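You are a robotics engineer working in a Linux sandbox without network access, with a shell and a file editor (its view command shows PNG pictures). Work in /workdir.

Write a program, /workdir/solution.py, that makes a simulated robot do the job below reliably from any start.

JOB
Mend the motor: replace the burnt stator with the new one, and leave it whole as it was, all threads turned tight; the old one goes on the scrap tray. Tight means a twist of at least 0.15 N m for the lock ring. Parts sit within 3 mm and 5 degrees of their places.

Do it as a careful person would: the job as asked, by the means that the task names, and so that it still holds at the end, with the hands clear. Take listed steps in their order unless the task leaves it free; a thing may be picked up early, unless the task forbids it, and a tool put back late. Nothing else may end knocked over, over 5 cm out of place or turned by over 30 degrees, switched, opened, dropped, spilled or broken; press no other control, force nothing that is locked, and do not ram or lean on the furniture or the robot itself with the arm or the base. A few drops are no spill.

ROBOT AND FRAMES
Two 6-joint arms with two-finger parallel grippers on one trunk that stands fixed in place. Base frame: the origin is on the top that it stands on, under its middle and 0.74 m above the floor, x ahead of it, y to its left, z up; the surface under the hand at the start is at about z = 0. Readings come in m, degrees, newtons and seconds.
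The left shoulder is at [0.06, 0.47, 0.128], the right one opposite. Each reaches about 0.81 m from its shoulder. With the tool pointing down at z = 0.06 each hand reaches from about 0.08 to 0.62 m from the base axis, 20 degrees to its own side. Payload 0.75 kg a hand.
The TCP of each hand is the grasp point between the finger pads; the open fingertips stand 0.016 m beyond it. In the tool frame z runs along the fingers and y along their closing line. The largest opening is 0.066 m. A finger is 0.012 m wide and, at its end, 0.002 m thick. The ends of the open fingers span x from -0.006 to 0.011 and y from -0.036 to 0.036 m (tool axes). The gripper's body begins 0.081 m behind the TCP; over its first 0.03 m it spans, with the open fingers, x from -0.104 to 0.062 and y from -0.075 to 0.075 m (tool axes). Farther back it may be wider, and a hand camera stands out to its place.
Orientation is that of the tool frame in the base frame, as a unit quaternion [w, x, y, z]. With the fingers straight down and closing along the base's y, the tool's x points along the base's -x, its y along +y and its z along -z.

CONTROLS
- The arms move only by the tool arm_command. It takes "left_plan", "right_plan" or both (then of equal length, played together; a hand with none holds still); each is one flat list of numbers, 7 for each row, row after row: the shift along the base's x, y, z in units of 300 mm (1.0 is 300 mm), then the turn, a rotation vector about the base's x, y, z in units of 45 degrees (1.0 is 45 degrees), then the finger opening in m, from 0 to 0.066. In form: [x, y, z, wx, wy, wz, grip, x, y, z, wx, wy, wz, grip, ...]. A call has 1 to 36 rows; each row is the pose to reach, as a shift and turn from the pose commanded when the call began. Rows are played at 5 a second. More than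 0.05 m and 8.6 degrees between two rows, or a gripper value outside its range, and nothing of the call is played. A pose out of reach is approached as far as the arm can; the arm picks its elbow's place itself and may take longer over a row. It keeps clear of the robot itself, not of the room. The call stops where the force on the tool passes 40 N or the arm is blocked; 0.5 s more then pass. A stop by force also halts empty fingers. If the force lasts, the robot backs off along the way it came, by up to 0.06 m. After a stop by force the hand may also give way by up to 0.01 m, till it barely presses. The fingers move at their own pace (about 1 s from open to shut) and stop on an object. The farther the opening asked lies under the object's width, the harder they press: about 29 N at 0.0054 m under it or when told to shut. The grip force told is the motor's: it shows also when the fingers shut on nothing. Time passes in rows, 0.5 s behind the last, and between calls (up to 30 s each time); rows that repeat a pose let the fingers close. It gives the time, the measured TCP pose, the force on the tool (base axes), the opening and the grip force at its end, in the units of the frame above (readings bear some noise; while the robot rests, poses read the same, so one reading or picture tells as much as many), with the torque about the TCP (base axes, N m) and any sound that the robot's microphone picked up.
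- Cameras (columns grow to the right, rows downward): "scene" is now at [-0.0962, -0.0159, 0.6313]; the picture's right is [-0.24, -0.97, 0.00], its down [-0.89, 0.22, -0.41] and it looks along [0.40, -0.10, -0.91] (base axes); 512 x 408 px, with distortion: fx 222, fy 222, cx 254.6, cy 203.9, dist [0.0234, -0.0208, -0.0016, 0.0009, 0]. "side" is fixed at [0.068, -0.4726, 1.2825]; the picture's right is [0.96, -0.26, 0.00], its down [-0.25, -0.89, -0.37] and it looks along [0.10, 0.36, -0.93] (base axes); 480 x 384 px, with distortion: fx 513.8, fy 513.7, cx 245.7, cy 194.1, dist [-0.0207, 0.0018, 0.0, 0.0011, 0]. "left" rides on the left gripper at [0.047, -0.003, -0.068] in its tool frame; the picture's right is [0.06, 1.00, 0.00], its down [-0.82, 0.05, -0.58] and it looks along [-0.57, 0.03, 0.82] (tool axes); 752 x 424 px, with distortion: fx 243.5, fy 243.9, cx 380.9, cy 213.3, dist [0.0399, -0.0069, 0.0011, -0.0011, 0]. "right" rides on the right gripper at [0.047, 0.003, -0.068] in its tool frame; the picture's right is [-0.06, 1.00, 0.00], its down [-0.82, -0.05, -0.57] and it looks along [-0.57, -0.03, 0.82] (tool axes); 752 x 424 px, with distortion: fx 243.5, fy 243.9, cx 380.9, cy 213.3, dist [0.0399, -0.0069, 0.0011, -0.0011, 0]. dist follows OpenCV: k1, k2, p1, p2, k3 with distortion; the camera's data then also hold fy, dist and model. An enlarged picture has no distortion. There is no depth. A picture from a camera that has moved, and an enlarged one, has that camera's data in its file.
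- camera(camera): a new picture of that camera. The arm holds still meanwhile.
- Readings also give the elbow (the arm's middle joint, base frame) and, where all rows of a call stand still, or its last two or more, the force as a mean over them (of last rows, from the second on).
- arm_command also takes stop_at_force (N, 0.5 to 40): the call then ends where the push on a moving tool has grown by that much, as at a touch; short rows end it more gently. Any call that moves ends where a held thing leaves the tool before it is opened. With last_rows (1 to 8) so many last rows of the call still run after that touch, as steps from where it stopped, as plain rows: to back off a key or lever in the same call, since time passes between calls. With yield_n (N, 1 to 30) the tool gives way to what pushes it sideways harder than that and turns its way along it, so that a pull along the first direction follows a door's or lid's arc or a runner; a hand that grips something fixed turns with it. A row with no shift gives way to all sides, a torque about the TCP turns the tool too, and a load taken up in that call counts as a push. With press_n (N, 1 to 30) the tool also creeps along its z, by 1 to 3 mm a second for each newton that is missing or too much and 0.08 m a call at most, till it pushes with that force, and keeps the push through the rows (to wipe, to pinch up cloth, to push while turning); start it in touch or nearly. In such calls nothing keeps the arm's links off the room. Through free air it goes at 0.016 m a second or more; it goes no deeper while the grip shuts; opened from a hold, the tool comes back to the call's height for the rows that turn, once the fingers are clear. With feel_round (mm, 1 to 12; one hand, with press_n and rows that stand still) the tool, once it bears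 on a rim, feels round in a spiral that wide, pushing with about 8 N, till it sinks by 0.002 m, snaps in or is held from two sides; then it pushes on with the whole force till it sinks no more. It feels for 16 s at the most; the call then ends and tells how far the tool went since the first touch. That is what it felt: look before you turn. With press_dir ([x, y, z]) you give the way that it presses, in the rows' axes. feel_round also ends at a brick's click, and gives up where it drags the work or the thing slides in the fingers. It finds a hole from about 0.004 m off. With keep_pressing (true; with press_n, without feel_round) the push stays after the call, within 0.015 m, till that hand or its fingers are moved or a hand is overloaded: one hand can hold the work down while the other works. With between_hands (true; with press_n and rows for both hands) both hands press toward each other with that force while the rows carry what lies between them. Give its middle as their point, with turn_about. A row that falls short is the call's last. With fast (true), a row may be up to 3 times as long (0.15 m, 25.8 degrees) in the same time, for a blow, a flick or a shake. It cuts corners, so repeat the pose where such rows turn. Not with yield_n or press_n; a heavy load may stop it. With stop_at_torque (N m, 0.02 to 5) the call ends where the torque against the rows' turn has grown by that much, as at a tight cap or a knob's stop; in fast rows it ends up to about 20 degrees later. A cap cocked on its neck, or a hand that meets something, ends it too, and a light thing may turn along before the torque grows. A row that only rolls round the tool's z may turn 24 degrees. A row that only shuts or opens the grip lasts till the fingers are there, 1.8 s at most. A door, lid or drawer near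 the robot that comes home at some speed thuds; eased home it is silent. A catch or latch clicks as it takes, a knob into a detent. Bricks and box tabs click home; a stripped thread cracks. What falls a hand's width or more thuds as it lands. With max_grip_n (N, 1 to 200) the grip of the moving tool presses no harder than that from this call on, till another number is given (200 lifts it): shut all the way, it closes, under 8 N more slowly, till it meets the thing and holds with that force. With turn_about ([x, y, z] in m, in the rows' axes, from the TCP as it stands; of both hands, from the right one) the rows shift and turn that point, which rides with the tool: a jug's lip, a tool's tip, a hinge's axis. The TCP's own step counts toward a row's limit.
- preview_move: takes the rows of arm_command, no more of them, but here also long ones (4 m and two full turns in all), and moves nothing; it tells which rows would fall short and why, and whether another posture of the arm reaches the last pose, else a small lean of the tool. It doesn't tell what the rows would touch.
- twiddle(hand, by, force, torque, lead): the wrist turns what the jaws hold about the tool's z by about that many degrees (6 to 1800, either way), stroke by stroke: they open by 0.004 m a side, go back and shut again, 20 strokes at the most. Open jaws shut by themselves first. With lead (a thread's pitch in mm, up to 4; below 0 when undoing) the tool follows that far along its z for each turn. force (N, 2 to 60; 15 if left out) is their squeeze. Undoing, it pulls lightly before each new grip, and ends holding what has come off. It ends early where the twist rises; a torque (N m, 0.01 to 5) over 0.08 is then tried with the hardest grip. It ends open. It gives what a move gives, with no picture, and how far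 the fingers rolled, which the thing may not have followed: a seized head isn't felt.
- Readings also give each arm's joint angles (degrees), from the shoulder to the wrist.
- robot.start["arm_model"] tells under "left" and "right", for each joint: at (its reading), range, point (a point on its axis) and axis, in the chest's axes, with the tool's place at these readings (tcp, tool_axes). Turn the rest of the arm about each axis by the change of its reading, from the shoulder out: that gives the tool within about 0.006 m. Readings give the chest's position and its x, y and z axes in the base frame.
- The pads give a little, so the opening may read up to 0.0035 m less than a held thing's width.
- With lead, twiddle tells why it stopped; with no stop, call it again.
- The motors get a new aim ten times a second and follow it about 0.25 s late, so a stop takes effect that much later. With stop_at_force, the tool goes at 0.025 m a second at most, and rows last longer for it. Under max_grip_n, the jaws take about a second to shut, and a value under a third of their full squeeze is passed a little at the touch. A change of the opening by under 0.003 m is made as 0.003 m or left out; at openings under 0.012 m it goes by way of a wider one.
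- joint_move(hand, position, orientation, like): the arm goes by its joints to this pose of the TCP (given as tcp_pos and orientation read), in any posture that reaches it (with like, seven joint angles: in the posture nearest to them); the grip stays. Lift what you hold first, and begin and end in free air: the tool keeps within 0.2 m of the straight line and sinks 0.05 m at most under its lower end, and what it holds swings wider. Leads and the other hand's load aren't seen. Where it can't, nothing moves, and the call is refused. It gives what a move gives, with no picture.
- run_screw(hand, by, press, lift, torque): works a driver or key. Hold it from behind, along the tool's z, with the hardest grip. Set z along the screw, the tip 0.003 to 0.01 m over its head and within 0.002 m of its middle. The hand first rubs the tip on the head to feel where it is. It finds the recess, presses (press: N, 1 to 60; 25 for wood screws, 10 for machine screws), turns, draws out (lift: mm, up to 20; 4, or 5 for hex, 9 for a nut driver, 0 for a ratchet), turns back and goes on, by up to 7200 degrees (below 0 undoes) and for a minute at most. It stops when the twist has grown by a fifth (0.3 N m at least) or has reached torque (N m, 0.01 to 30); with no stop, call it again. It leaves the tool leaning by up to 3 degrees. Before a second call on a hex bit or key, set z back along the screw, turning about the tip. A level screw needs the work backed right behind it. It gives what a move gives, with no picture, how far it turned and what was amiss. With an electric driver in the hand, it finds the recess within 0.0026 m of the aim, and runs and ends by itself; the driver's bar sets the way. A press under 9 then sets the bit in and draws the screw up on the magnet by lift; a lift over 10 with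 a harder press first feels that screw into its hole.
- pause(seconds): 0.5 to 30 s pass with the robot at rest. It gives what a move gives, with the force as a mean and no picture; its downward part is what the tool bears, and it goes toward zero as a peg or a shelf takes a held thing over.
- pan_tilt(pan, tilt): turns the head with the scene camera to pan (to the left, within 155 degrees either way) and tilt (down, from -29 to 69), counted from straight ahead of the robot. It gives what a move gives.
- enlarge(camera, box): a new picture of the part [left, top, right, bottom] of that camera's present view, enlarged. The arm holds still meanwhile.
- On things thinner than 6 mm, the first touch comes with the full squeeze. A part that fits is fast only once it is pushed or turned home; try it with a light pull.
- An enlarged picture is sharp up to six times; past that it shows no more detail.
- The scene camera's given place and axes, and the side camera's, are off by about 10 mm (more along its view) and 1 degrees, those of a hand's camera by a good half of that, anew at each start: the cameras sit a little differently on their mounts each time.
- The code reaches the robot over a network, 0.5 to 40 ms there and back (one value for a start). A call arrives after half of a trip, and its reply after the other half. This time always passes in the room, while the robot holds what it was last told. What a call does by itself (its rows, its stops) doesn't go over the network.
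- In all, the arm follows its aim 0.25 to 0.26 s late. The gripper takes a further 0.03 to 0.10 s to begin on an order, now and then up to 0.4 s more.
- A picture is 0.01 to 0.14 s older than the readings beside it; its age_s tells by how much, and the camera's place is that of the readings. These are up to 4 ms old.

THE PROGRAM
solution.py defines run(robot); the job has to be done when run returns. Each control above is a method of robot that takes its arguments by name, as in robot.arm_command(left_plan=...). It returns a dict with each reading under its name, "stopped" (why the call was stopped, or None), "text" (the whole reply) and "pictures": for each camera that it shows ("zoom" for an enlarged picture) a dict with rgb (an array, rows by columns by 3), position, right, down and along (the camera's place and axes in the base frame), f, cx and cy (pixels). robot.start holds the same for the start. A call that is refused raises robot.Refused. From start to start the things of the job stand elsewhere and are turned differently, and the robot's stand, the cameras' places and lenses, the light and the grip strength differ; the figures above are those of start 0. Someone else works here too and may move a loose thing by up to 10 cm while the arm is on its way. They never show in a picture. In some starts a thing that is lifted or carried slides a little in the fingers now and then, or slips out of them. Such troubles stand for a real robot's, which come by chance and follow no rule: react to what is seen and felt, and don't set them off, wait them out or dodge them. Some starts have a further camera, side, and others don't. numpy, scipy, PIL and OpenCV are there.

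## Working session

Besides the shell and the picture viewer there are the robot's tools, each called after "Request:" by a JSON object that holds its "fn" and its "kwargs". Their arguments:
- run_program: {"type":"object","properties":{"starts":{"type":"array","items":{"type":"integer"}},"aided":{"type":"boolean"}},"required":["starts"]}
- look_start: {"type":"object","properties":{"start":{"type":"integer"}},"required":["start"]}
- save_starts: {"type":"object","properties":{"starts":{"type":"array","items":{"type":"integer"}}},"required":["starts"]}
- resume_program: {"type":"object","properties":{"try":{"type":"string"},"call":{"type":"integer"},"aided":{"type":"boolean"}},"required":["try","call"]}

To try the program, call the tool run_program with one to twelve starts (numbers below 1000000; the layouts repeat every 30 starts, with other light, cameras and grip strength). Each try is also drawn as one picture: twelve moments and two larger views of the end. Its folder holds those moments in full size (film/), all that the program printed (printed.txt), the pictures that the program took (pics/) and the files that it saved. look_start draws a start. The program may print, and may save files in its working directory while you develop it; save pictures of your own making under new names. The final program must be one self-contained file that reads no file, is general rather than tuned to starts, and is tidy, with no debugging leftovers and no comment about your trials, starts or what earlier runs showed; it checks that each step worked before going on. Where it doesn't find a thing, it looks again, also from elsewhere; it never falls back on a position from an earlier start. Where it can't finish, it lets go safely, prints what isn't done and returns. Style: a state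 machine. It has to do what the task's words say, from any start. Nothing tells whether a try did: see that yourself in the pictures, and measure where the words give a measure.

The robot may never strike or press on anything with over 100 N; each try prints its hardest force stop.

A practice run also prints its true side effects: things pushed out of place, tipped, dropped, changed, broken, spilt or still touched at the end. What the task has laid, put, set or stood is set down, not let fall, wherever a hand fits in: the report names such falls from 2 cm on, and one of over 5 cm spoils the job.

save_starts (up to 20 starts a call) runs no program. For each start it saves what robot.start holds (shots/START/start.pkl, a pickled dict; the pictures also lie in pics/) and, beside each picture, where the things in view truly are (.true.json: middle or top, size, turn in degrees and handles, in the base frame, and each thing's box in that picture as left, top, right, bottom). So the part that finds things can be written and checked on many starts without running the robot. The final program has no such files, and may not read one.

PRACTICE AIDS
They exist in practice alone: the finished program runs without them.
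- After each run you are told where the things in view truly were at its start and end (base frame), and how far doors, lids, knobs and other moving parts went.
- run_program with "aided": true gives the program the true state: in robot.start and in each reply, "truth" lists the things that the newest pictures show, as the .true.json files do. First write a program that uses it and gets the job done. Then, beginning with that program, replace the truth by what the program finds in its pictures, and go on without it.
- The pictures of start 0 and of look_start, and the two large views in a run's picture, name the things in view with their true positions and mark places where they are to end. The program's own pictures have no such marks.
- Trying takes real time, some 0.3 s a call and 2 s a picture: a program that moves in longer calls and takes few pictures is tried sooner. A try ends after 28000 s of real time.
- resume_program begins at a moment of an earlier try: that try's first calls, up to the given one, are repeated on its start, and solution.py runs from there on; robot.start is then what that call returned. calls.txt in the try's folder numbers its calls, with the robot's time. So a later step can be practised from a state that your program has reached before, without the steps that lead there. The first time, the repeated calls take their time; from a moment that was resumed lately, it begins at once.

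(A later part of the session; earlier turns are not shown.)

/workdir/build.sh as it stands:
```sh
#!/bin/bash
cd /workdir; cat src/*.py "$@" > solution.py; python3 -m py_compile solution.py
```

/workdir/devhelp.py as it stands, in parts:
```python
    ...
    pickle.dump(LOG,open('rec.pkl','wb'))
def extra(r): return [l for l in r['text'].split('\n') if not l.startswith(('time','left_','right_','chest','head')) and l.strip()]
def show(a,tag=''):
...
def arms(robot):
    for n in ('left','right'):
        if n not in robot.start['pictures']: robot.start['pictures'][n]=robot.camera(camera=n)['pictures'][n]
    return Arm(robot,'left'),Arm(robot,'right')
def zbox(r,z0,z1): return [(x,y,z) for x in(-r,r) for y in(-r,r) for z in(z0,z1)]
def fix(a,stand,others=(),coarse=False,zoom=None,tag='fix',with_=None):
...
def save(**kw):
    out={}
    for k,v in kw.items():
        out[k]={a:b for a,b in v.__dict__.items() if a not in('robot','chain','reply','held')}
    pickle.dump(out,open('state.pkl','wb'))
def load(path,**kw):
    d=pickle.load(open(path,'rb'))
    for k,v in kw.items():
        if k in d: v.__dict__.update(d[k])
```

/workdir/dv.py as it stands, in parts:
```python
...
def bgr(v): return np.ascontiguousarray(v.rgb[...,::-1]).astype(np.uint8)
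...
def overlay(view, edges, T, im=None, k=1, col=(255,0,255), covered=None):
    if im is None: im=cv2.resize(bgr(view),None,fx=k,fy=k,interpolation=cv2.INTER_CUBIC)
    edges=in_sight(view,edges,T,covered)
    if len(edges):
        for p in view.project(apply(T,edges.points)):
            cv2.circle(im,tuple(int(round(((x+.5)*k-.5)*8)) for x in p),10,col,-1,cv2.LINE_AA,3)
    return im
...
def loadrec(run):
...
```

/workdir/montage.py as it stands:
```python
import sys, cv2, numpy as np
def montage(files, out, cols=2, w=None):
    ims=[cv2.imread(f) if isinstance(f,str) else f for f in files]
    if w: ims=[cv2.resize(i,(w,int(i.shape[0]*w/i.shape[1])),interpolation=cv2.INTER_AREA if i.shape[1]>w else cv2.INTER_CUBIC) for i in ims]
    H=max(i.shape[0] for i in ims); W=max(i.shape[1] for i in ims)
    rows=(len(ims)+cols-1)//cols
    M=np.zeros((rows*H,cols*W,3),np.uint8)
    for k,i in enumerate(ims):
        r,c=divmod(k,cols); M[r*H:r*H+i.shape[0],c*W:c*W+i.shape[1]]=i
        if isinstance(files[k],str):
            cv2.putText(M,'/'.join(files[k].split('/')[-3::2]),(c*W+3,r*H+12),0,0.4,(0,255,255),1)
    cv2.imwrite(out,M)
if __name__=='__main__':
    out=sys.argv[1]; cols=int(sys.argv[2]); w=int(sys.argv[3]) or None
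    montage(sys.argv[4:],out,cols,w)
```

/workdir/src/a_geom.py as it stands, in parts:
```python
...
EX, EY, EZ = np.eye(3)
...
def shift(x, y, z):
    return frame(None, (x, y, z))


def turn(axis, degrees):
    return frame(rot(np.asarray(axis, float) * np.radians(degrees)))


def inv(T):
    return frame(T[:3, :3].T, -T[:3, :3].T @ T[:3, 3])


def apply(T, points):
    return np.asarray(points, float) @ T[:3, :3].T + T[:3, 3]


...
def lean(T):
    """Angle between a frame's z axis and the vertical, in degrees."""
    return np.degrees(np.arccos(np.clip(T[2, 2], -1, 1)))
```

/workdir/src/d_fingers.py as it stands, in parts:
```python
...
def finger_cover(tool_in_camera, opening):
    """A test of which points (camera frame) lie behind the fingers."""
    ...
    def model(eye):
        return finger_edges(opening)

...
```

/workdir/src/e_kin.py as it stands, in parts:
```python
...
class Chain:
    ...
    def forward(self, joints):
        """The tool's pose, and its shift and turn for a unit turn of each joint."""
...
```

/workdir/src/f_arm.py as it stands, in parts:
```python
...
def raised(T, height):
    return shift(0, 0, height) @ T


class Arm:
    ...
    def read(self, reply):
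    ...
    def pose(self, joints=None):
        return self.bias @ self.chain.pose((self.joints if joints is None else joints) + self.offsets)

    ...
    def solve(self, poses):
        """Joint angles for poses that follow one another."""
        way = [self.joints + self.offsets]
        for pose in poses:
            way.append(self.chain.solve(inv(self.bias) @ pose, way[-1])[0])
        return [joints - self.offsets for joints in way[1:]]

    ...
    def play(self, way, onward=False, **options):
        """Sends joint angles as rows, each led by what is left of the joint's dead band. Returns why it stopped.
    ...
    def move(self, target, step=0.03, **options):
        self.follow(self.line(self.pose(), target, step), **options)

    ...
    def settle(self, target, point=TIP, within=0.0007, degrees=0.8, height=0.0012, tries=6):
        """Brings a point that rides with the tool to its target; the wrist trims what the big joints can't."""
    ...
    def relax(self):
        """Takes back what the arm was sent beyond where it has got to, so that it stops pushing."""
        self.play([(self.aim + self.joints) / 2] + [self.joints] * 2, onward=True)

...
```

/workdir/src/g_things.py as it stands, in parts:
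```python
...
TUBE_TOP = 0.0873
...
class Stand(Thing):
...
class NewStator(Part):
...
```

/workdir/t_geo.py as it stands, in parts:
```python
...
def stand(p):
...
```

View /workdir/v/a.png

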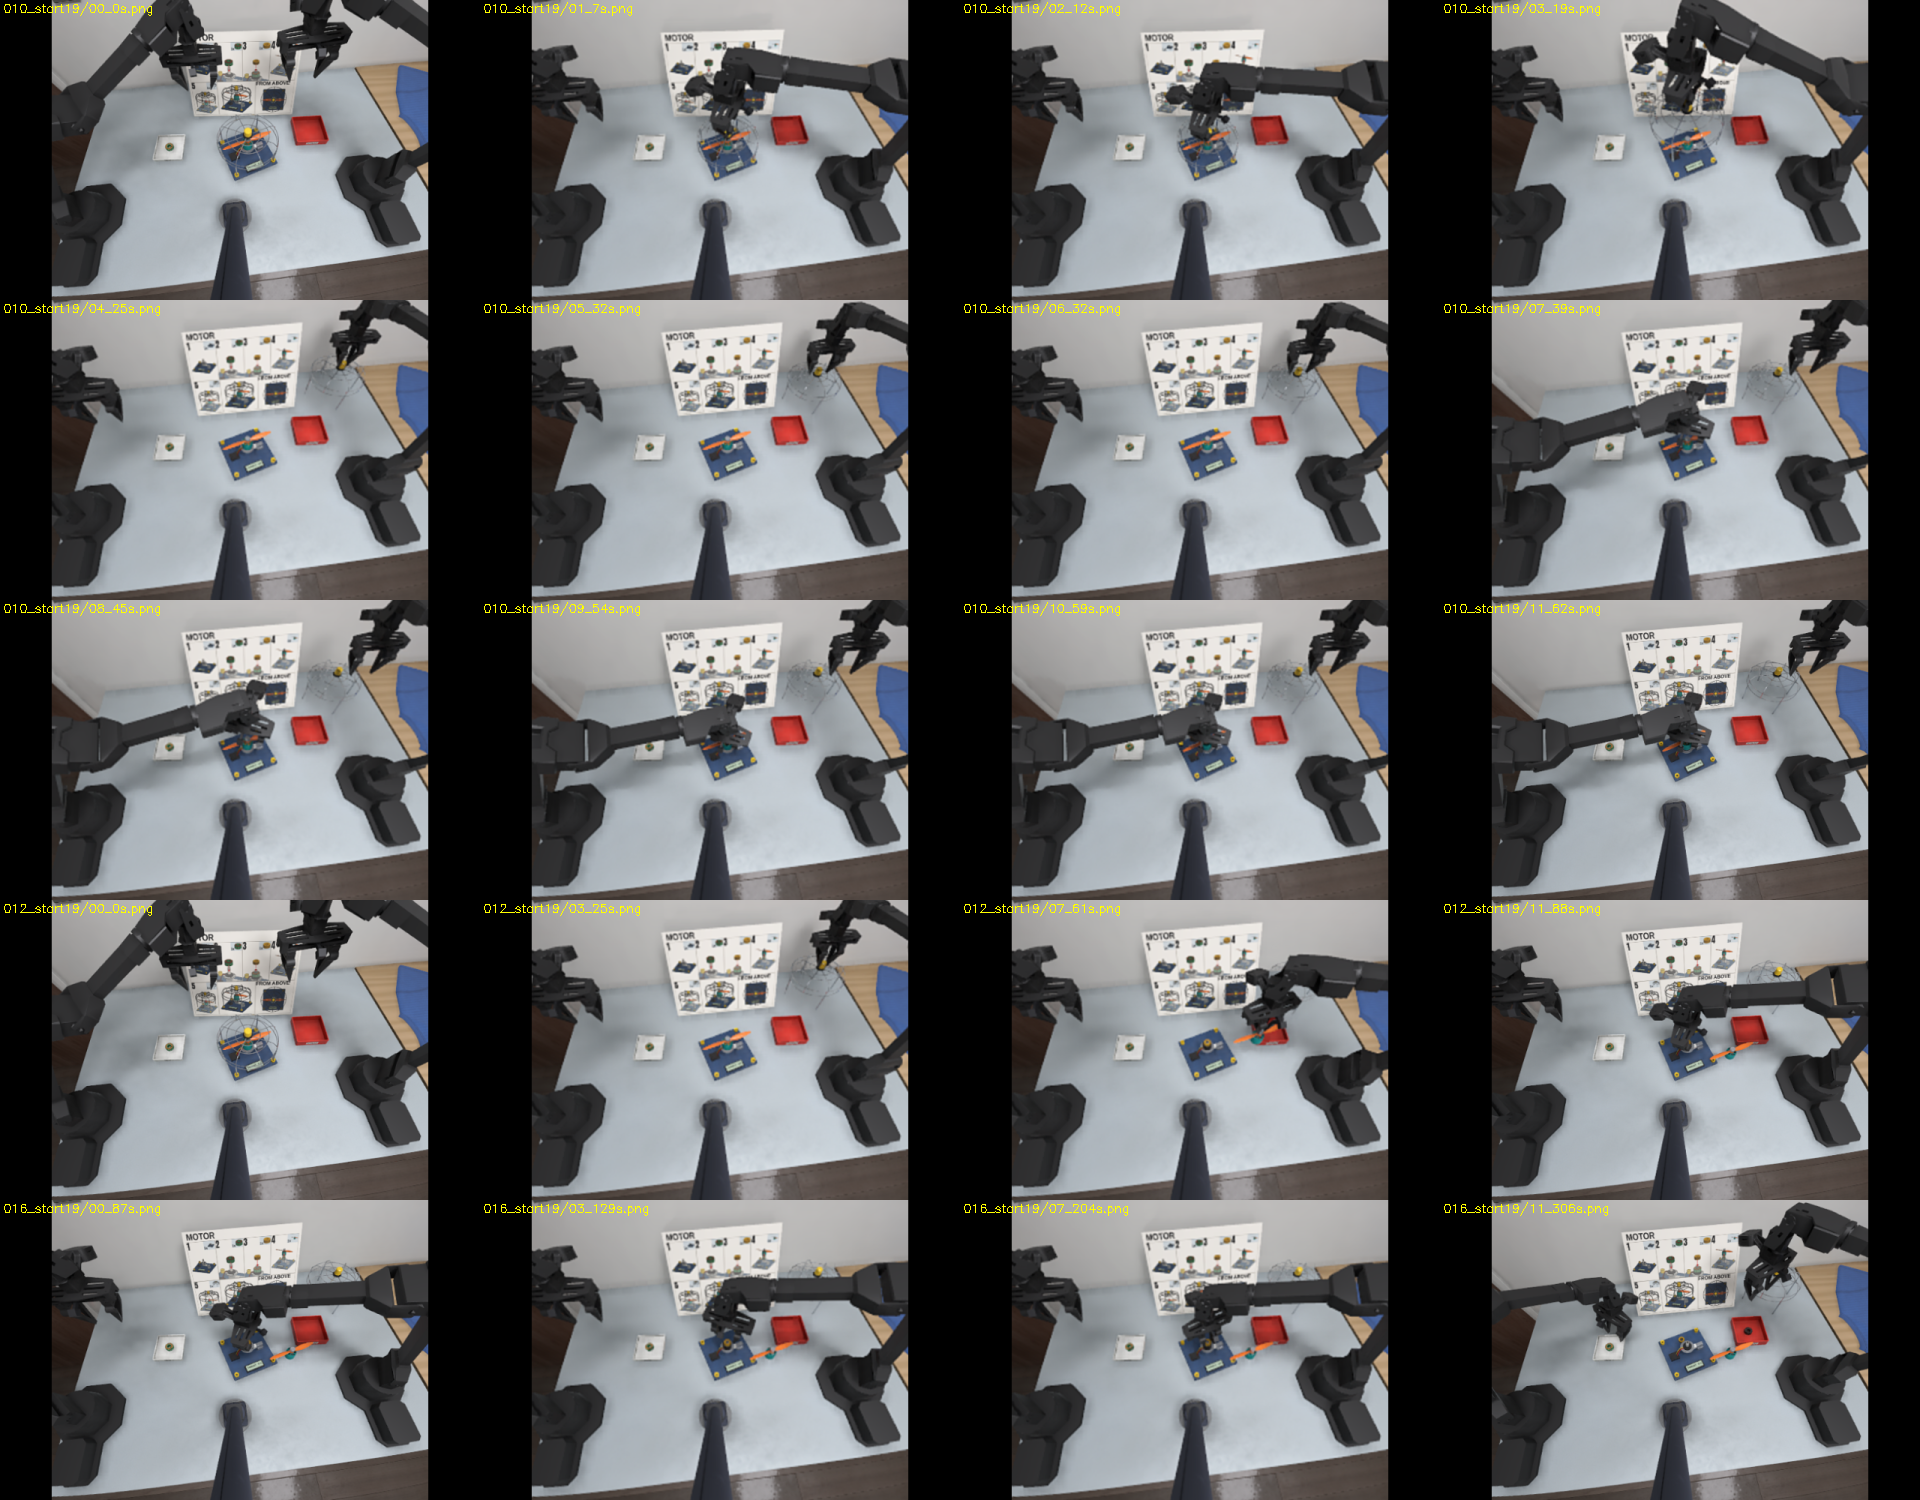

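Request:
{"fn": "resume_program", "kwargs": {"try": "016_start19", "call": 340, "aided": true}}

```text
start 19: the program ran to its end; ended at 356 s after 60 calls; force stops 0; side effects: km stator is still touched; picture: runs/018_start19/film.png
truly, at the start (base frame, m): thrust stand middle [0.227, -0.067, 0.043], turned -73.0 degrees; new stator middle [0.285, 0.229, 0.012], turned -95.0 degrees; lock ring middle [0.227, -0.067, 0.08], turned -73.0 degrees; propeller rotor middle [0.227, -0.067, 0.087], turned -73.0 degrees; wire guard middle [0.227, -0.067, 0.085], turned -73.0 degrees; burnt stator middle [0.227, -0.067, 0.069], turned -73.0 degrees; scrap tray top [0.293, -0.324, 0.004], turned -94.0 degrees; motor leaflet middle [0.503, -0.083, 0.133], turned -96.0 degrees; spares tray middle [0.285, 0.229, 0.007], turned -95.0 degrees; scrap tray middle [0.293, -0.324, 0.014], turned -94.0 degrees
truly, at the end (base frame, m): thrust stand middle [0.227, -0.067, 0.043], turned -74.0 degrees; new stator middle [0.227, -0.071, 0.093], turned -147.0 degrees; lock ring middle [0.279, -0.052, 0.017], turned -30.0 degrees; propeller rotor middle [0.199, -0.227, 0.027], turned -74.0 degrees; wire guard middle [0.47, -0.455, 0.073], turned -135.0 degrees; burnt stator middle [0.292, -0.325, 0.012], turned -73.0 degrees; scrap tray top [0.292, -0.324, 0.004], turned -94.0 degrees; scrap tray middle [0.292, -0.324, 0.014], turned -94.0 degrees; motor leaflet middle [0.524, -0.093, 0.133], turned -90.0 degrees; spares tray middle [0.285, 0.229, 0.007], turned -95.0 degrees
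 -0.01  0.03] w=0.0293 gf=33.1  left joints allow a turn about the tool's z of: [170.0, -170.0]
down 4 t=349.1 tip=[228.1 -68.7  91.4] yaw=-72.7 lean=[ -0.5 -19.1] part=[228.2 -68.8  86. ] lean 1.1 lag=[-0.7  1.4 -4.2],-0.1 F=[ 0.9 -3.9  5. ] T=[0.21 0.03 0.1 ] w=0.0293 gf=33.0  left joints allow a turn about the tool's z of: [170.0, -170.0]
down 5 t=349.9 tip=[228.  -68.9  91.3] yaw=-72.7 lean=[ -0.5 -19.1] part=[228.1 -69.   85.9] lean 1.2 lag=[-0.7  1.6 -6.1],-0.0 F=[-0.5 -4.8  6.2] T=[0.2  0.03 0.11] w=0.0293 gf=33.5  left joints allow a turn about the tool's z of: [170.0, -170.0]
down 6 t=350.6 tip=[228.  -69.   91.2] yaw=-72.7 lean=[ -0.5 -19.2] part=[228.1 -69.   85.8] lean 1.2 lag=[-0.6  1.7 -7.9],-0.0 F=[ 0.6 -1.8  5.8] T=[0.3  0.04 0.04] w=0.0293 gf=33.3  left joints allow a turn about the tool's z of: [170.0, -170.0]
down 7 t=351.3 tip=[228.  -69.3  90.9] yaw=-72.7 lean=[ -0.5 -19.3] part=[228.1 -69.4  85.5] lean 1.3 lag=[-0.6  2.  -9.7],-0.0 F=[-0.1  0.1  7. ] T=[ 0.3   0.11 -0.01] w=0.0293 gf=32.7  left joints allow a turn about the tool's z of: [170.0, -170.0]
down 8 t=352.0 tip=[227.8 -69.8  90.2] yaw=-72.7 lean=[ -0.6 -19.5] part=[227.8 -69.8  84.8] lean 1.5 lag=[ -0.4   2.4 -10.9],-0.0 F=[-0.2 -2.6  9.3] T=[0.3  0.11 0.04] w=0.0293 gf=32.8  left joints allow a turn about the tool's z of: [170.0, -170.0]
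down 9 t=352.8 tip=[227.8 -70.   89.9] yaw=-72.7 lean=[ -0.6 -19.6] part=[227.9 -70.1  84.5] lean 1.6 lag=[ -0.4   2.6 -12.6],-0.0 F=[-0.3 -1.4 10.8] T=[0.28 0.11 0.08] w=0.0293 gf=33.2  left joints allow a turn about the tool's z of: [170.0, -170.0]
down 10 t=353.5 tip=[227.7 -70.1  89.8] yaw=-72.7 lean=[ -0.6 -19.8] part=[227.8 -70.2  84.3] lean 1.8 lag=[ -0.3   2.6 -14.5],-0.0 F=[-0.9 -0.8 11.2] T=[0.33 0.09 0.1 ] w=0.0293 gf=32.8  left joints allow a turn about the tool's z of: [170.0, -170.0]
down 11 t=354.2 tip=[227.7 -70.   89.5] yaw=-72.7 lean=[ -0.6 -20.3] part=[227.8 -70.2  84.1] lean 2.2 lag=[ -0.3   2.4 -16.2],-0.0 F=[ 1.  -2.1 12.2] T=[0.27 0.05 0.04] w=0.0289 gf=32.7  left joints allow a turn about the tool's z of: [170.0, -170.0]
fix share 0.91 doubt 0.10 corr [0.1 0.1 0.3] [-0.    0.03  0.02]
   held share 0.70 doubt 0.21 [ 1.2  0.2 -0.7] [-0.8  7.8  0.2] in tool [ 5.4  0.3 20.4]
relaxed t=355.5 tip=[228.4 -71.2  91.3] yaw=-72.6 lean=[ -0.8 -20.7] part=[228.2 -70.1  86.2] lean 5.2 lag=[-0.5  1.2 -1.5],-0.0 F=[-0.6  0.  -3.8] T=[0.   0.02 0.04] w=0.0289 gf=33.0  left joints allow a turn about the tool's z of: [170.0, -170.0]
```

```bash
cd /workdir; sed -i "s/not l.startswith(('time','left_','right_','chest','head'))/not l.startswith(('time','left_','right_','chest','head','left joints','right joints'))/" devhelp.py; cut -c1-230 runs/018_start19/printed.txt; python3 - <<'EOF'
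from dv import *
L=loadrec('runs/018_start19'); ims=[]
for i,l in enumerate(L):
    if l['tag']=='fingers': continue
    for v in l['views']:
        im=bgr(v)
        cov=finger_cover(l['tic'],l['opening'])
        if 'T' in l: im=overlay(v,Stand().model(inv(l['T'])[:3,3]),l['T'],im,covered=cov)
        if 'H' in l: im=overlay(v,NewStator().model(inv(l['H'])[:3,3]),l['H'],im,col=(0,255,255),covered=cov)
        f=f'v/t{len(ims):02d}.png'; cv2.imwrite(f,im); ims.append(f)
os.system('python3 montage.py v/a.png 3 640 '+' '.join(ims))
EOF
```

```text
['stopped', 'text', 'taken', 'truth', 'pictures']
taken
fingers 1.0
reach 0.022631644303678703
fix share 0.89 doubt 0.27 corr [-1.6 -3.3 -0.1] [-0.07 -2.3  -1.4 ]
fix share 0.90 doubt 0.10 corr [-0.  -0.1 -0.1] [ 0.06  0.04 -0.04]
locate new stator share 0.91 doubt 0.20 at [283.8 229.9   5.6] moved [-1.2  0.9  1.6] lean 1.4 yaw -0.1 turn None
locate new stator share 0.84 doubt 0.18 at [284.1 229.6   4.7] moved [ 0.3 -0.3 -0.9] lean 2.0 yaw -0.3 turn -4.831183087916476
True [-0.407   0.2464  0.2412]
grip t=322.6 tip=[284.2 228.8   9.5] yaw=-29.8 lean=[ -0.5 -20.4] part=[284.1 229.6   4.7] lean 2.0 lag=[-0.1  0.7 -0.1],-0.4 F=[ 1.9 -3.6  0. ] T=[0.11 0.02 0.04] w=0.0296 gf=33.3  left joints allow a turn about the tool's z of: 
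up t=324.9 tip=[284.  228.6 115.9] yaw=-29.6 lean=[ -0.5 -20. ] part=[283.9 229.4 111. ] lean 1.7 lag=[0.1 0.2 3.6],-0.2 F=[ 0.5  0.  -4.7] T=[-0.04 -0.04  0.05] w=0.0296 gf=33.3  left joints allow a turn about the tool's z of: [2
fix share 0.90 doubt 0.12 corr [-0.3  0.2  0.1] [-0.12  0.03 -0.04]
   held share 0.83 doubt 0.24 [-0.5 -0.6  0.9] [ 0.2 -0.3 -0.1] in tool [ 4.1  0.  21.2]
False
fix share 0.89 doubt 0.11 corr [ 0.2  0.  -0.1] [ 0.04 -0.05  0.05]
   held share 0.82 doubt 0.21 [ 0.   0.1 -0.1] [-0.2  0.   0.1] in tool [ 4.1  0.1 21.1]
hover t=335.8 tip=[227.3 -68.3 101.1] yaw=-72.4 lean=[ -0.5 -18.3] part=[227.4 -68.3  95.7] lean 0.3 lag=[-0.   1.3 -2.5],-0.2 F=[-0.1  0.8 -3.8] T=[-0.1  -0.08  0.02] w=0.0296 gf=33.4  left joints allow a turn about the tool's z 
False
fix share 0.94 doubt 0.11 corr [-0.  -0.  -0.2] [-0.03  0.01 -0.04]
   held share 0.84 doubt 0.20 [0.1 0.  0. ] [-0.  -0.1  0. ] in tool [ 4.2  0.1 21.1]
hover t=343.9 tip=[226.1 -66.3  94.9] yaw=-72.4 lean=[ -0.8 -18. ] part=[226.1 -66.2  89.5] lean 0.0 lag=[ 0.7 -0.7  0. ],-0.2 F=[-0.2  0.9 -1.1] T=[-0.02 -0.06  0.04] w=0.0293 gf=33.1  left joints allow a turn about the tool's z 
True
hover t=346.2 tip=[227.3 -67.1  95.2] yaw=-72.7 lean=[ -0.4 -18.3] part=[227.4 -67.1  89.8] lean 0.5 lag=[-0.3  0.1 -0.5],0.2 F=[-0.3  0.6 -0.7] T=[0.05 0.05 0.  ] w=0.0293 gf=32.8  left joints allow a turn about the tool's z of: 
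down 1 t=347.0 tip=[227.8 -68.3  95.8] yaw=-72.7 lean=[ -0.4 -18.7] part=[227.9 -68.3  90.3] lean 0.8 lag=[-0.5  1.1 -2.5],-0.0 F=[-0.4 -0.1 -0.1] T=[0.12 0.02 0.06] w=0.0293 gf=32.8  left joints allow a turn about the tool's z of
down 2 t=347.7 tip=[228.2 -69.3  95.3] yaw=-72.7 lean=[ -0.4 -19. ] part=[228.3 -69.3  89.9] lean 1.1 lag=[-0.8  2.  -4.1],-0.0 F=[ 0.9 -4.9  1.5] T=[0.1  0.02 0.03] w=0.0293 gf=32.9  left joints allow a turn about the tool's z of
down 3 t=348.4 tip=[228.  -68.8  92.7] yaw=-72.7 lean=[ -0.5 -19. ] part=[228.  -68.9  87.3] lean 1.1 lag=[-0.6  1.6 -3.5],-0.0 F=[ 0.5 -4.   1.6] T=[ 0.12 -0.01  0.03] w=0.0293 gf=33.1  left joints allow a turn about the tool's z
down 4 t=349.1 tip=[228.1 -68.7  91.4] yaw=-72.7 lean=[ -0.5 -19.1] part=[228.2 -68.8  86. ] lean 1.1 lag=[-0.7  1.4 -4.2],-0.1 F=[ 0.9 -3.9  5. ] T=[0.21 0.03 0.1 ] w=0.0293 gf=33.0  left joints allow a turn about the tool's z of
down 5 t=349.9 tip=[228.  -68.9  91.3] yaw=-72.7 lean=[ -0.5 -19.1] part=[228.1 -69.   85.9] lean 1.2 lag=[-0.7  1.6 -6.1],-0.0 F=[-0.5 -4.8  6.2] T=[0.2  0.03 0.11] w=0.0293 gf=33.5  left joints allow a turn about the tool's z of
down 6 t=350.6 tip=[228.  -69.   91.2] yaw=-72.7 lean=[ -0.5 -19.2] part=[228.1 -69.   85.8] lean 1.2 lag=[-0.6  1.7 -7.9],-0.0 F=[ 0.6 -1.8  5.8] T=[0.3  0.04 0.04] w=0.0293 gf=33.3  left joints allow a turn about the tool's z of
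down 7 t=351.3 tip=[228.  -69.3  90.9] yaw=-72.7 lean=[ -0.5 -19.3] part=[228.1 -69.4  85.5] lean 1.3 lag=[-0.6  2.  -9.7],-0.0 F=[-0.1  0.1  7. ] T=[ 0.3   0.11 -0.01] w=0.0293 gf=32.7  left joints allow a turn about the tool's z
down 8 t=352.0 tip=[227.8 -69.8  90.2] yaw=-72.7 lean=[ -0.6 -19.5] part=[227.8 -69.8  84.8] lean 1.5 lag=[ -0.4   2.4 -10.9],-0.0 F=[-0.2 -2.6  9.3] T=[0.3  0.11 0.04] w=0.0293 gf=32.8  left joints allow a turn about the tool's z
down 9 t=352.8 tip=[227.8 -70.   89.9] yaw=-72.7 lean=[ -0.6 -19.6] part=[227.9 -70.1  84.5] lean 1.6 lag=[ -0.4   2.6 -12.6],-0.0 F=[-0.3 -1.4 10.8] T=[0.28 0.11 0.08] w=0.0293 gf=33.2  left joints allow a turn about the tool's z
down 10 t=353.5 tip=[227.7 -70.1  89.8] yaw=-72.7 lean=[ -0.6 -19.8] part=[227.8 -70.2  84.3] lean 1.8 lag=[ -0.3   2.6 -14.5],-0.0 F=[-0.9 -0.8 11.2] T=[0.33 0.09 0.1 ] w=0.0293 gf=32.8  left joints allow a turn about the tool's 
down 11 t=354.2 tip=[227.7 -70.   89.5] yaw=-72.7 lean=[ -0.6 -20.3] part=[227.8 -70.2  84.1] lean 2.2 lag=[ -0.3   2.4 -16.2],-0.0 F=[ 1.  -2.1 12.2] T=[0.27 0.05 0.04] w=0.0289 gf=32.7  left joints allow a turn about the tool's 
fix share 0.91 doubt 0.10 corr [0.1 0.1 0.3] [-0.    0.03  0.02]
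   held share 0.70 doubt 0.21 [ 1.2  0.2 -0.7] [-0.8  7.8  0.2] in tool [ 5.4  0.3 20.4]
relaxed t=355.5 tip=[228.4 -71.2  91.3] yaw=-72.6 lean=[ -0.8 -20.7] part=[228.2 -70.1  86.2] lean 5.2 lag=[-0.5  1.2 -1.5],-0.0 F=[-0.6  0.  -3.8] T=[0.   0.02 0.04] w=0.0289 gf=33.0  left joints allow a turn about the tool's z o
```

View /workdir/v/a.png

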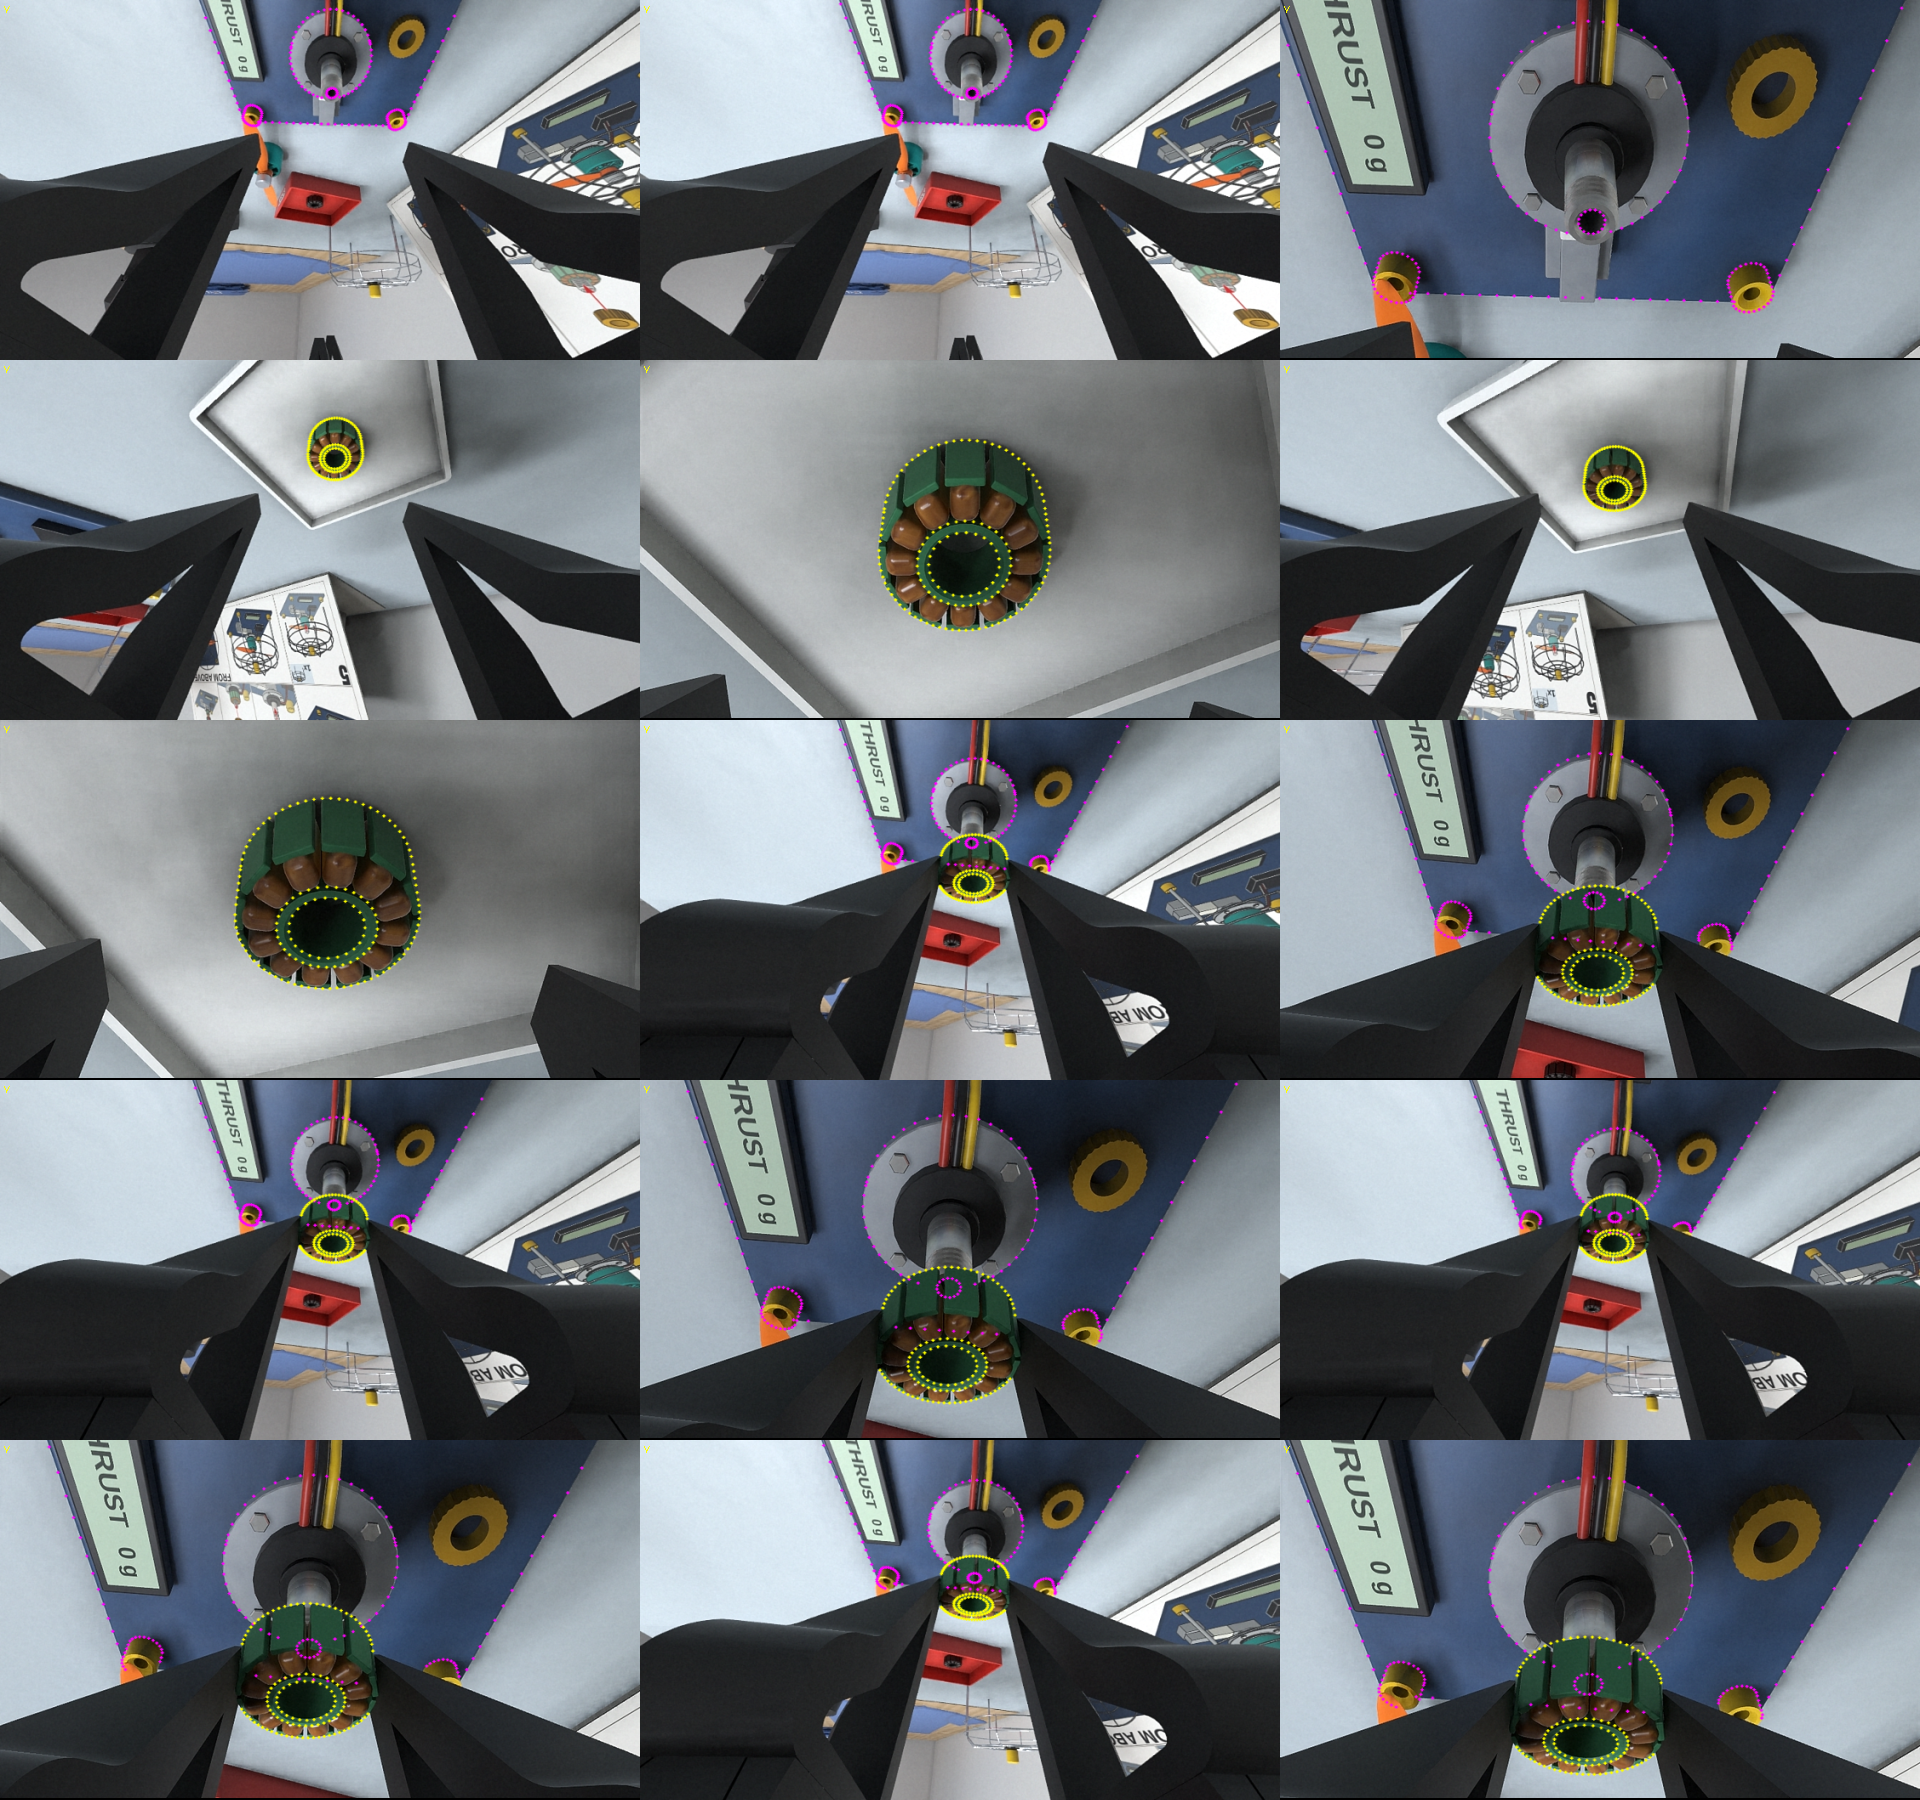

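```bash
cd /workdir; tail -62 runs/018_start19/calls.txt | tr '\n' ';'; echo; cat > e.py <<'EOF'


def trim(a,target,point,within=.0003,tries=4):
    weight=1/np.r_[within,within,np.radians(1)]
    for k in range(tries):
        miss=a.miss(target,point)[[0,1,5]]*weight
        if np.linalg.norm(miss)<1: break
        T,J=a.chain.forward(a.joints+a.offsets); J[:3]+=np.cross(J[3:].T,T[:3,:3]@point).T
        A=J[[0,1,5],3:]*weight[:,None]; step=np.r_[0,0,0,np.linalg.solve(A.T@A+2e3*np.eye(3),A.T@miss)]
        a.play([a.joints+step]*3)
    return k
def run(robot):
    a,other=arms(robot); stand=Stand(); part=NewStator(); load('/workdir/runs/018_start19/state.pkl',left=a,stand=stand,spare=part); a.read(robot.start); a.aim=a.joints; a.held=part
    S=stand.pose
    a.hold=inv(a.pose())@shift(*apply(a.pose()@a.hold,(0,0,0)))@turn(EZ,-73)
    fix(a,stand,zoom=zbox(.025,.05,.12));  fix(a,stand,zoom=zbox(.025,.05,.12))
    rng=np.random.default_rng(0)
    def at(z): return S@shift(0,0,z)@inv(a.hold)
    def err(): return ((a.pose()@a.hold)[:3,3]-S[:3,3]-TUBE_TOP*EZ)*1000
    def e(): return f'{err().round(1)}'
    for trial in range(8):
        a.move(shift(*rng.uniform(-.015,.015,2),0)@at(TUBE_TOP+.025)); T=at(TUBE_TOP+.016); a.move(T); P=a.hold[:3,3]
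        a.settle(T,P,.001,height=.003,tries=3); s=f'settled {e()}'
        a.move(raised(a.pose(),.006-err()[2]/1000),.003); s+=f' sunk {e()}'
        k=trim(a,T,P); s+=f' trim{k} {e()}'
        a.move(raised(a.pose(),min(.002-err()[2]/1000,0)),.003); s+=f' sunk {e()}'
        k=trim(a,T,P); s+=f' trim{k} {e()} lean {lean(a.pose()@a.hold):.1f}'
        print(s); T=a.pose(); s='   '
        for k in range(1,16):
            a.play(a.solve([raised(T,-.002*k)]),onward=k>1); s+=f' {e()}{a.force[2]:.0f}'
            if (a.pose()[2,3]-T[2,3]+.002*k)>.005: break
        print(s); a.relax(); a.move(raised(a.pose(),.02-err()[2]/1000),.004); fix(a,stand,zoom=zbox(.025,.05,.12))
    save(left=a,stand=stand,spare=part)
EOF
./build.sh devhelp.py e.py
```

```text
339 306.2 s camera;340 305.6 s enlarge;341 305.6 s camera;342 305.7 s camera;343 305.7 s camera;344 307.3 s arm_command;345 307.4 s camera;346 307.4 s enlarge;347 310.2 s arm_command;348 310.2 s camera;349 310.5 s camera;350 310.6 s enlarge;351 313.6 s arm_command;352 314.9 s arm_command;353 314.9 s camera;354 315.0 s enlarge;355 316.2 s arm_command;356 316.2 s camera;357 316.3 s enlarge;358 317.7 s arm_command;359 318.8 s arm_command;360 319.9 s arm_command;361 321.0 s arm_command;362 322.6 s arm_command;363 324.9 s arm_command;364 327.8 s arm_command;365 327.8 s camera;366 327.9 s enlarge;367 329.1 s arm_command;368 330.2 s arm_command;369 331.3 s arm_command;370 332.5 s arm_command;371 333.6 s arm_command;372 334.7 s arm_command;373 335.8 s arm_command;374 335.9 s camera;375 335.9 s enlarge;376 337.1 s arm_command;377 338.2 s arm_command;378 339.4 s arm_command;379 340.5 s arm_command;380 341.6 s arm_command;381 342.7 s arm_command;382 343.9 s arm_command;383 343.9 s camera;384 343.9 s enlarge;385 345.1 s arm_command;386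 346.2 s arm_command;387 347.0 s arm_command;388 347.7 s arm_command;389 348.4 s arm_command;390 349.1 s arm_command;391 349.9 s arm_command;392 350.6 s arm_command;393 351.3 s arm_command;394 352.0 s arm_command;395 352.8 s arm_command;396 353.5 s arm_command;397 354.2 s arm_command;398 354.2 s camera;399 354.3 s enlarge;400 355.5 s arm_command;
```

Request:
{"fn": "resume_program", "kwargs": {"try": "018_start19", "call": 366, "aided": true}}

```text
start 19: the program ran to its end; ended at 564 s after 256 calls; force stops 0; side effects: km stator is still touched; picture: runs/019_start19/film.png
truly, at the start (base frame, m): thrust stand middle [0.227, -0.067, 0.043], turned -73.0 degrees; new stator middle [0.285, 0.229, 0.012], turned -95.0 degrees; lock ring middle [0.227, -0.067, 0.08], turned -73.0 degrees; propeller rotor middle [0.227, -0.067, 0.087], turned -73.0 degrees; wire guard middle [0.227, -0.067, 0.085], turned -73.0 degrees; burnt stator middle [0.227, -0.067, 0.069], turned -73.0 degrees; scrap tray top [0.293, -0.324, 0.004], turned -94.0 degrees; motor leaflet middle [0.503, -0.083, 0.133], turned -96.0 degrees; spares tray middle [0.285, 0.229, 0.007], turned -95.0 degrees; scrap tray middle [0.293, -0.324, 0.014], turned -94.0 degrees
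truly, at the end (base frame, m): thrust stand middle [0.227, -0.067, 0.043], turned -74.0 degrees; new stator middle [0.224, -0.065, 0.106], turned -141.0 degrees; lock ring middle [0.279, -0.052, 0.017], turned -30.0 degrees; propeller rotor middle [0.199, -0.227, 0.027], turned -74.0 degrees; wire guard middle [0.47, -0.455, 0.073], turned -135.0 degrees; burnt stator middle [0.292, -0.325, 0.012], turned -73.0 degrees; scrap tray top [0.292, -0.324, 0.004], turned -94.0 degrees; scrap tray middle [0.292, -0.324, 0.014], turned -94.0 degrees; motor leaflet middle [0.524, -0.093, 0.133], turned -90.0 degrees; spares tray middle [0.285, 0.229, 0.007], turned -95.0 degrees
 -25.2]6 [  0.1  -1.1 -25.3]9
fix share 0.90 doubt 0.12 corr [ 0.1 -0.1 -0. ] [ 0.01 -0.02  0.02]
   held share 0.78 doubt 0.24 [-0.1 -0.   0. ] [ 0.  -0.2 -0. ] in tool [ 4.8 -0.  21. ]
settled [ 0.1 -0.6 15.3] sunk [ 0.1 -1.   5.4] trim3 [-0.4  0.8  2.8] sunk [-0.5  0.2  1.6] trim3 [ 0.1 -0.7  0.6] lean 0.4
    [ 0.1 -0.6 -2.6]2 [ 0.  -0.4 -4.5]1 [ 0.2 -1.3 -6.2]2 [ 0.3 -1.5 -6.6]2 [ 0.3 -1.5 -9.1]3 [  0.1  -0.7 -11.7]2 [  0.1  -0.7 -13.2]2 [  0.1  -0.9 -14.9]2 [  0.   -1.2 -17.3]2 [  0.2  -0.9 -20.1]2 [  0.3  -1.  -21.4]4 [  0.3  -1.  -23.3]3 [  0.   -1.1 -25. ]2 [  0.1  -1.2 -25.2]5 [  0.1  -1.4 -25.2]8
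fix share 0.89 doubt 0.11 corr [-0.2 -0.  -0. ] [0.07 0.09 0.02]
   held share 0.79 doubt 0.24 [ 0.1 -0.  -0.1] [ 0.1  0.  -0. ] in tool [ 4.8 -0.  20.9]
settled [ 0.2 -0.4 17.3] sunk [-1.2  0.4  8.7] trim3 [0.9 0.9 7.5] sunk [-0.6  2.5  2.5] trim2 [-0.2 -0.1  2.9] lean 0.8
    [-0.4  0.6 -1. ]2 [-0.1 -0.3 -1.7]2 [-0.1 -0.4 -1.9]1 [-0.  -0.3 -4.6]1 [ 0.  -0.2 -4.9]2 [ 0.1 -0.4 -7.3]2 [ 0.2 -0.4 -8.6]3 [  0.2  -0.1 -10.7]2 [  0.3  -0.3 -12.7]2 [  0.1  -0.3 -13.4]2 [  0.1  -0.5 -16.8]3 [  0.1  -0.6 -17.9]2 [  0.3  -0.5 -20.1]2 [ -0.2  -0.4 -22.3]2 [  0.1  -0.5 -25.2]3
fix share 0.89 doubt 0.12 corr [-0.2  0.1  0.1] [-0.01 -0.05 -0.03]
   held share 0.78 doubt 0.23 [-0.   0.1 -0. ] [-0.3 -0.3  0.1] in tool [ 4.8  0.  20.8]
settled [ 0.6 -0.1 15.7] sunk [-0.1 -0.7 11.5] trim3 [0.2 0.3 8.4] sunk [-0.7  1.8  2.9] trim3 [ 0.2 -0.1  2.4] lean 0.7
    [-1.1  0.4 -0.8]2 [-0.7  0.  -1.3]2 [-0.7 -0.5 -4.1]2 [-0.7 -0.4 -5.4]2 [-0.3 -0.4 -6.6]2 [-0.4 -0.3 -8.8]1 [ -0.3  -0.4 -10.3]2 [ -0.4  -0.3 -13.1]2 [ -0.2  -0.7 -13.8]4 [ -0.5  -0.4 -15.5]2 [ -0.5  -0.4 -17.7]2 [ -0.4  -0.3 -19.3]3 [ -0.5  -0.3 -21.1]2 [ -0.6  -0.4 -21.8]2 [ -0.4  -0.4 -25.2]3
fix share 0.92 doubt 0.12 corr [ 0.2  0.1 -0.1] [-0.02 -0.01  0.02]
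   held share 0.77 doubt 0.23 [-0.  -0.   0.1] [ 0.2 -0.  -0.1] in tool [ 4.8 -0.  21. ]
settled [-0.7 -0.5 15.8] sunk [ 0.  -3.2 14.2] trim3 [ 0.3  0.  10. ] sunk [-1.6  1.9  2.7] trim3 [-0.1 -0.2  2.4] lean 0.8
    [ 0.5  1.  -0.8]2 [ 0.4  0.9 -0.8]3 [ 0.5  0.6 -1. ]3 [ 0.3 -0.2 -2.3]2 [ 0.3 -0.3 -4.5]3 [ 0.2 -0.4 -6.4]2 [ 0.2 -0.2 -7.3]2 [ 0.2 -0.3 -9.4]3 [ -0.1  -0.3 -12.7]3 [ -0.1  -0.3 -15.1]3 [  0.   -0.3 -17.1]1 [  0.1  -0.4 -18. ]4 [ -0.1  -0.4 -20. ]3 [ -0.2  -0.3 -22.5]2 [ -0.2  -0.4 -24.4]2
fix share 0.90 doubt 0.12 corr [-0.1 -0.  -0. ] [-0.03  0.01  0.  ]
   held share 0.81 doubt 0.22 [-0.4 -0.1  0.1] [ 0.2 -1.6 -0.1] in tool [ 4.4 -0.1 21.1]
```

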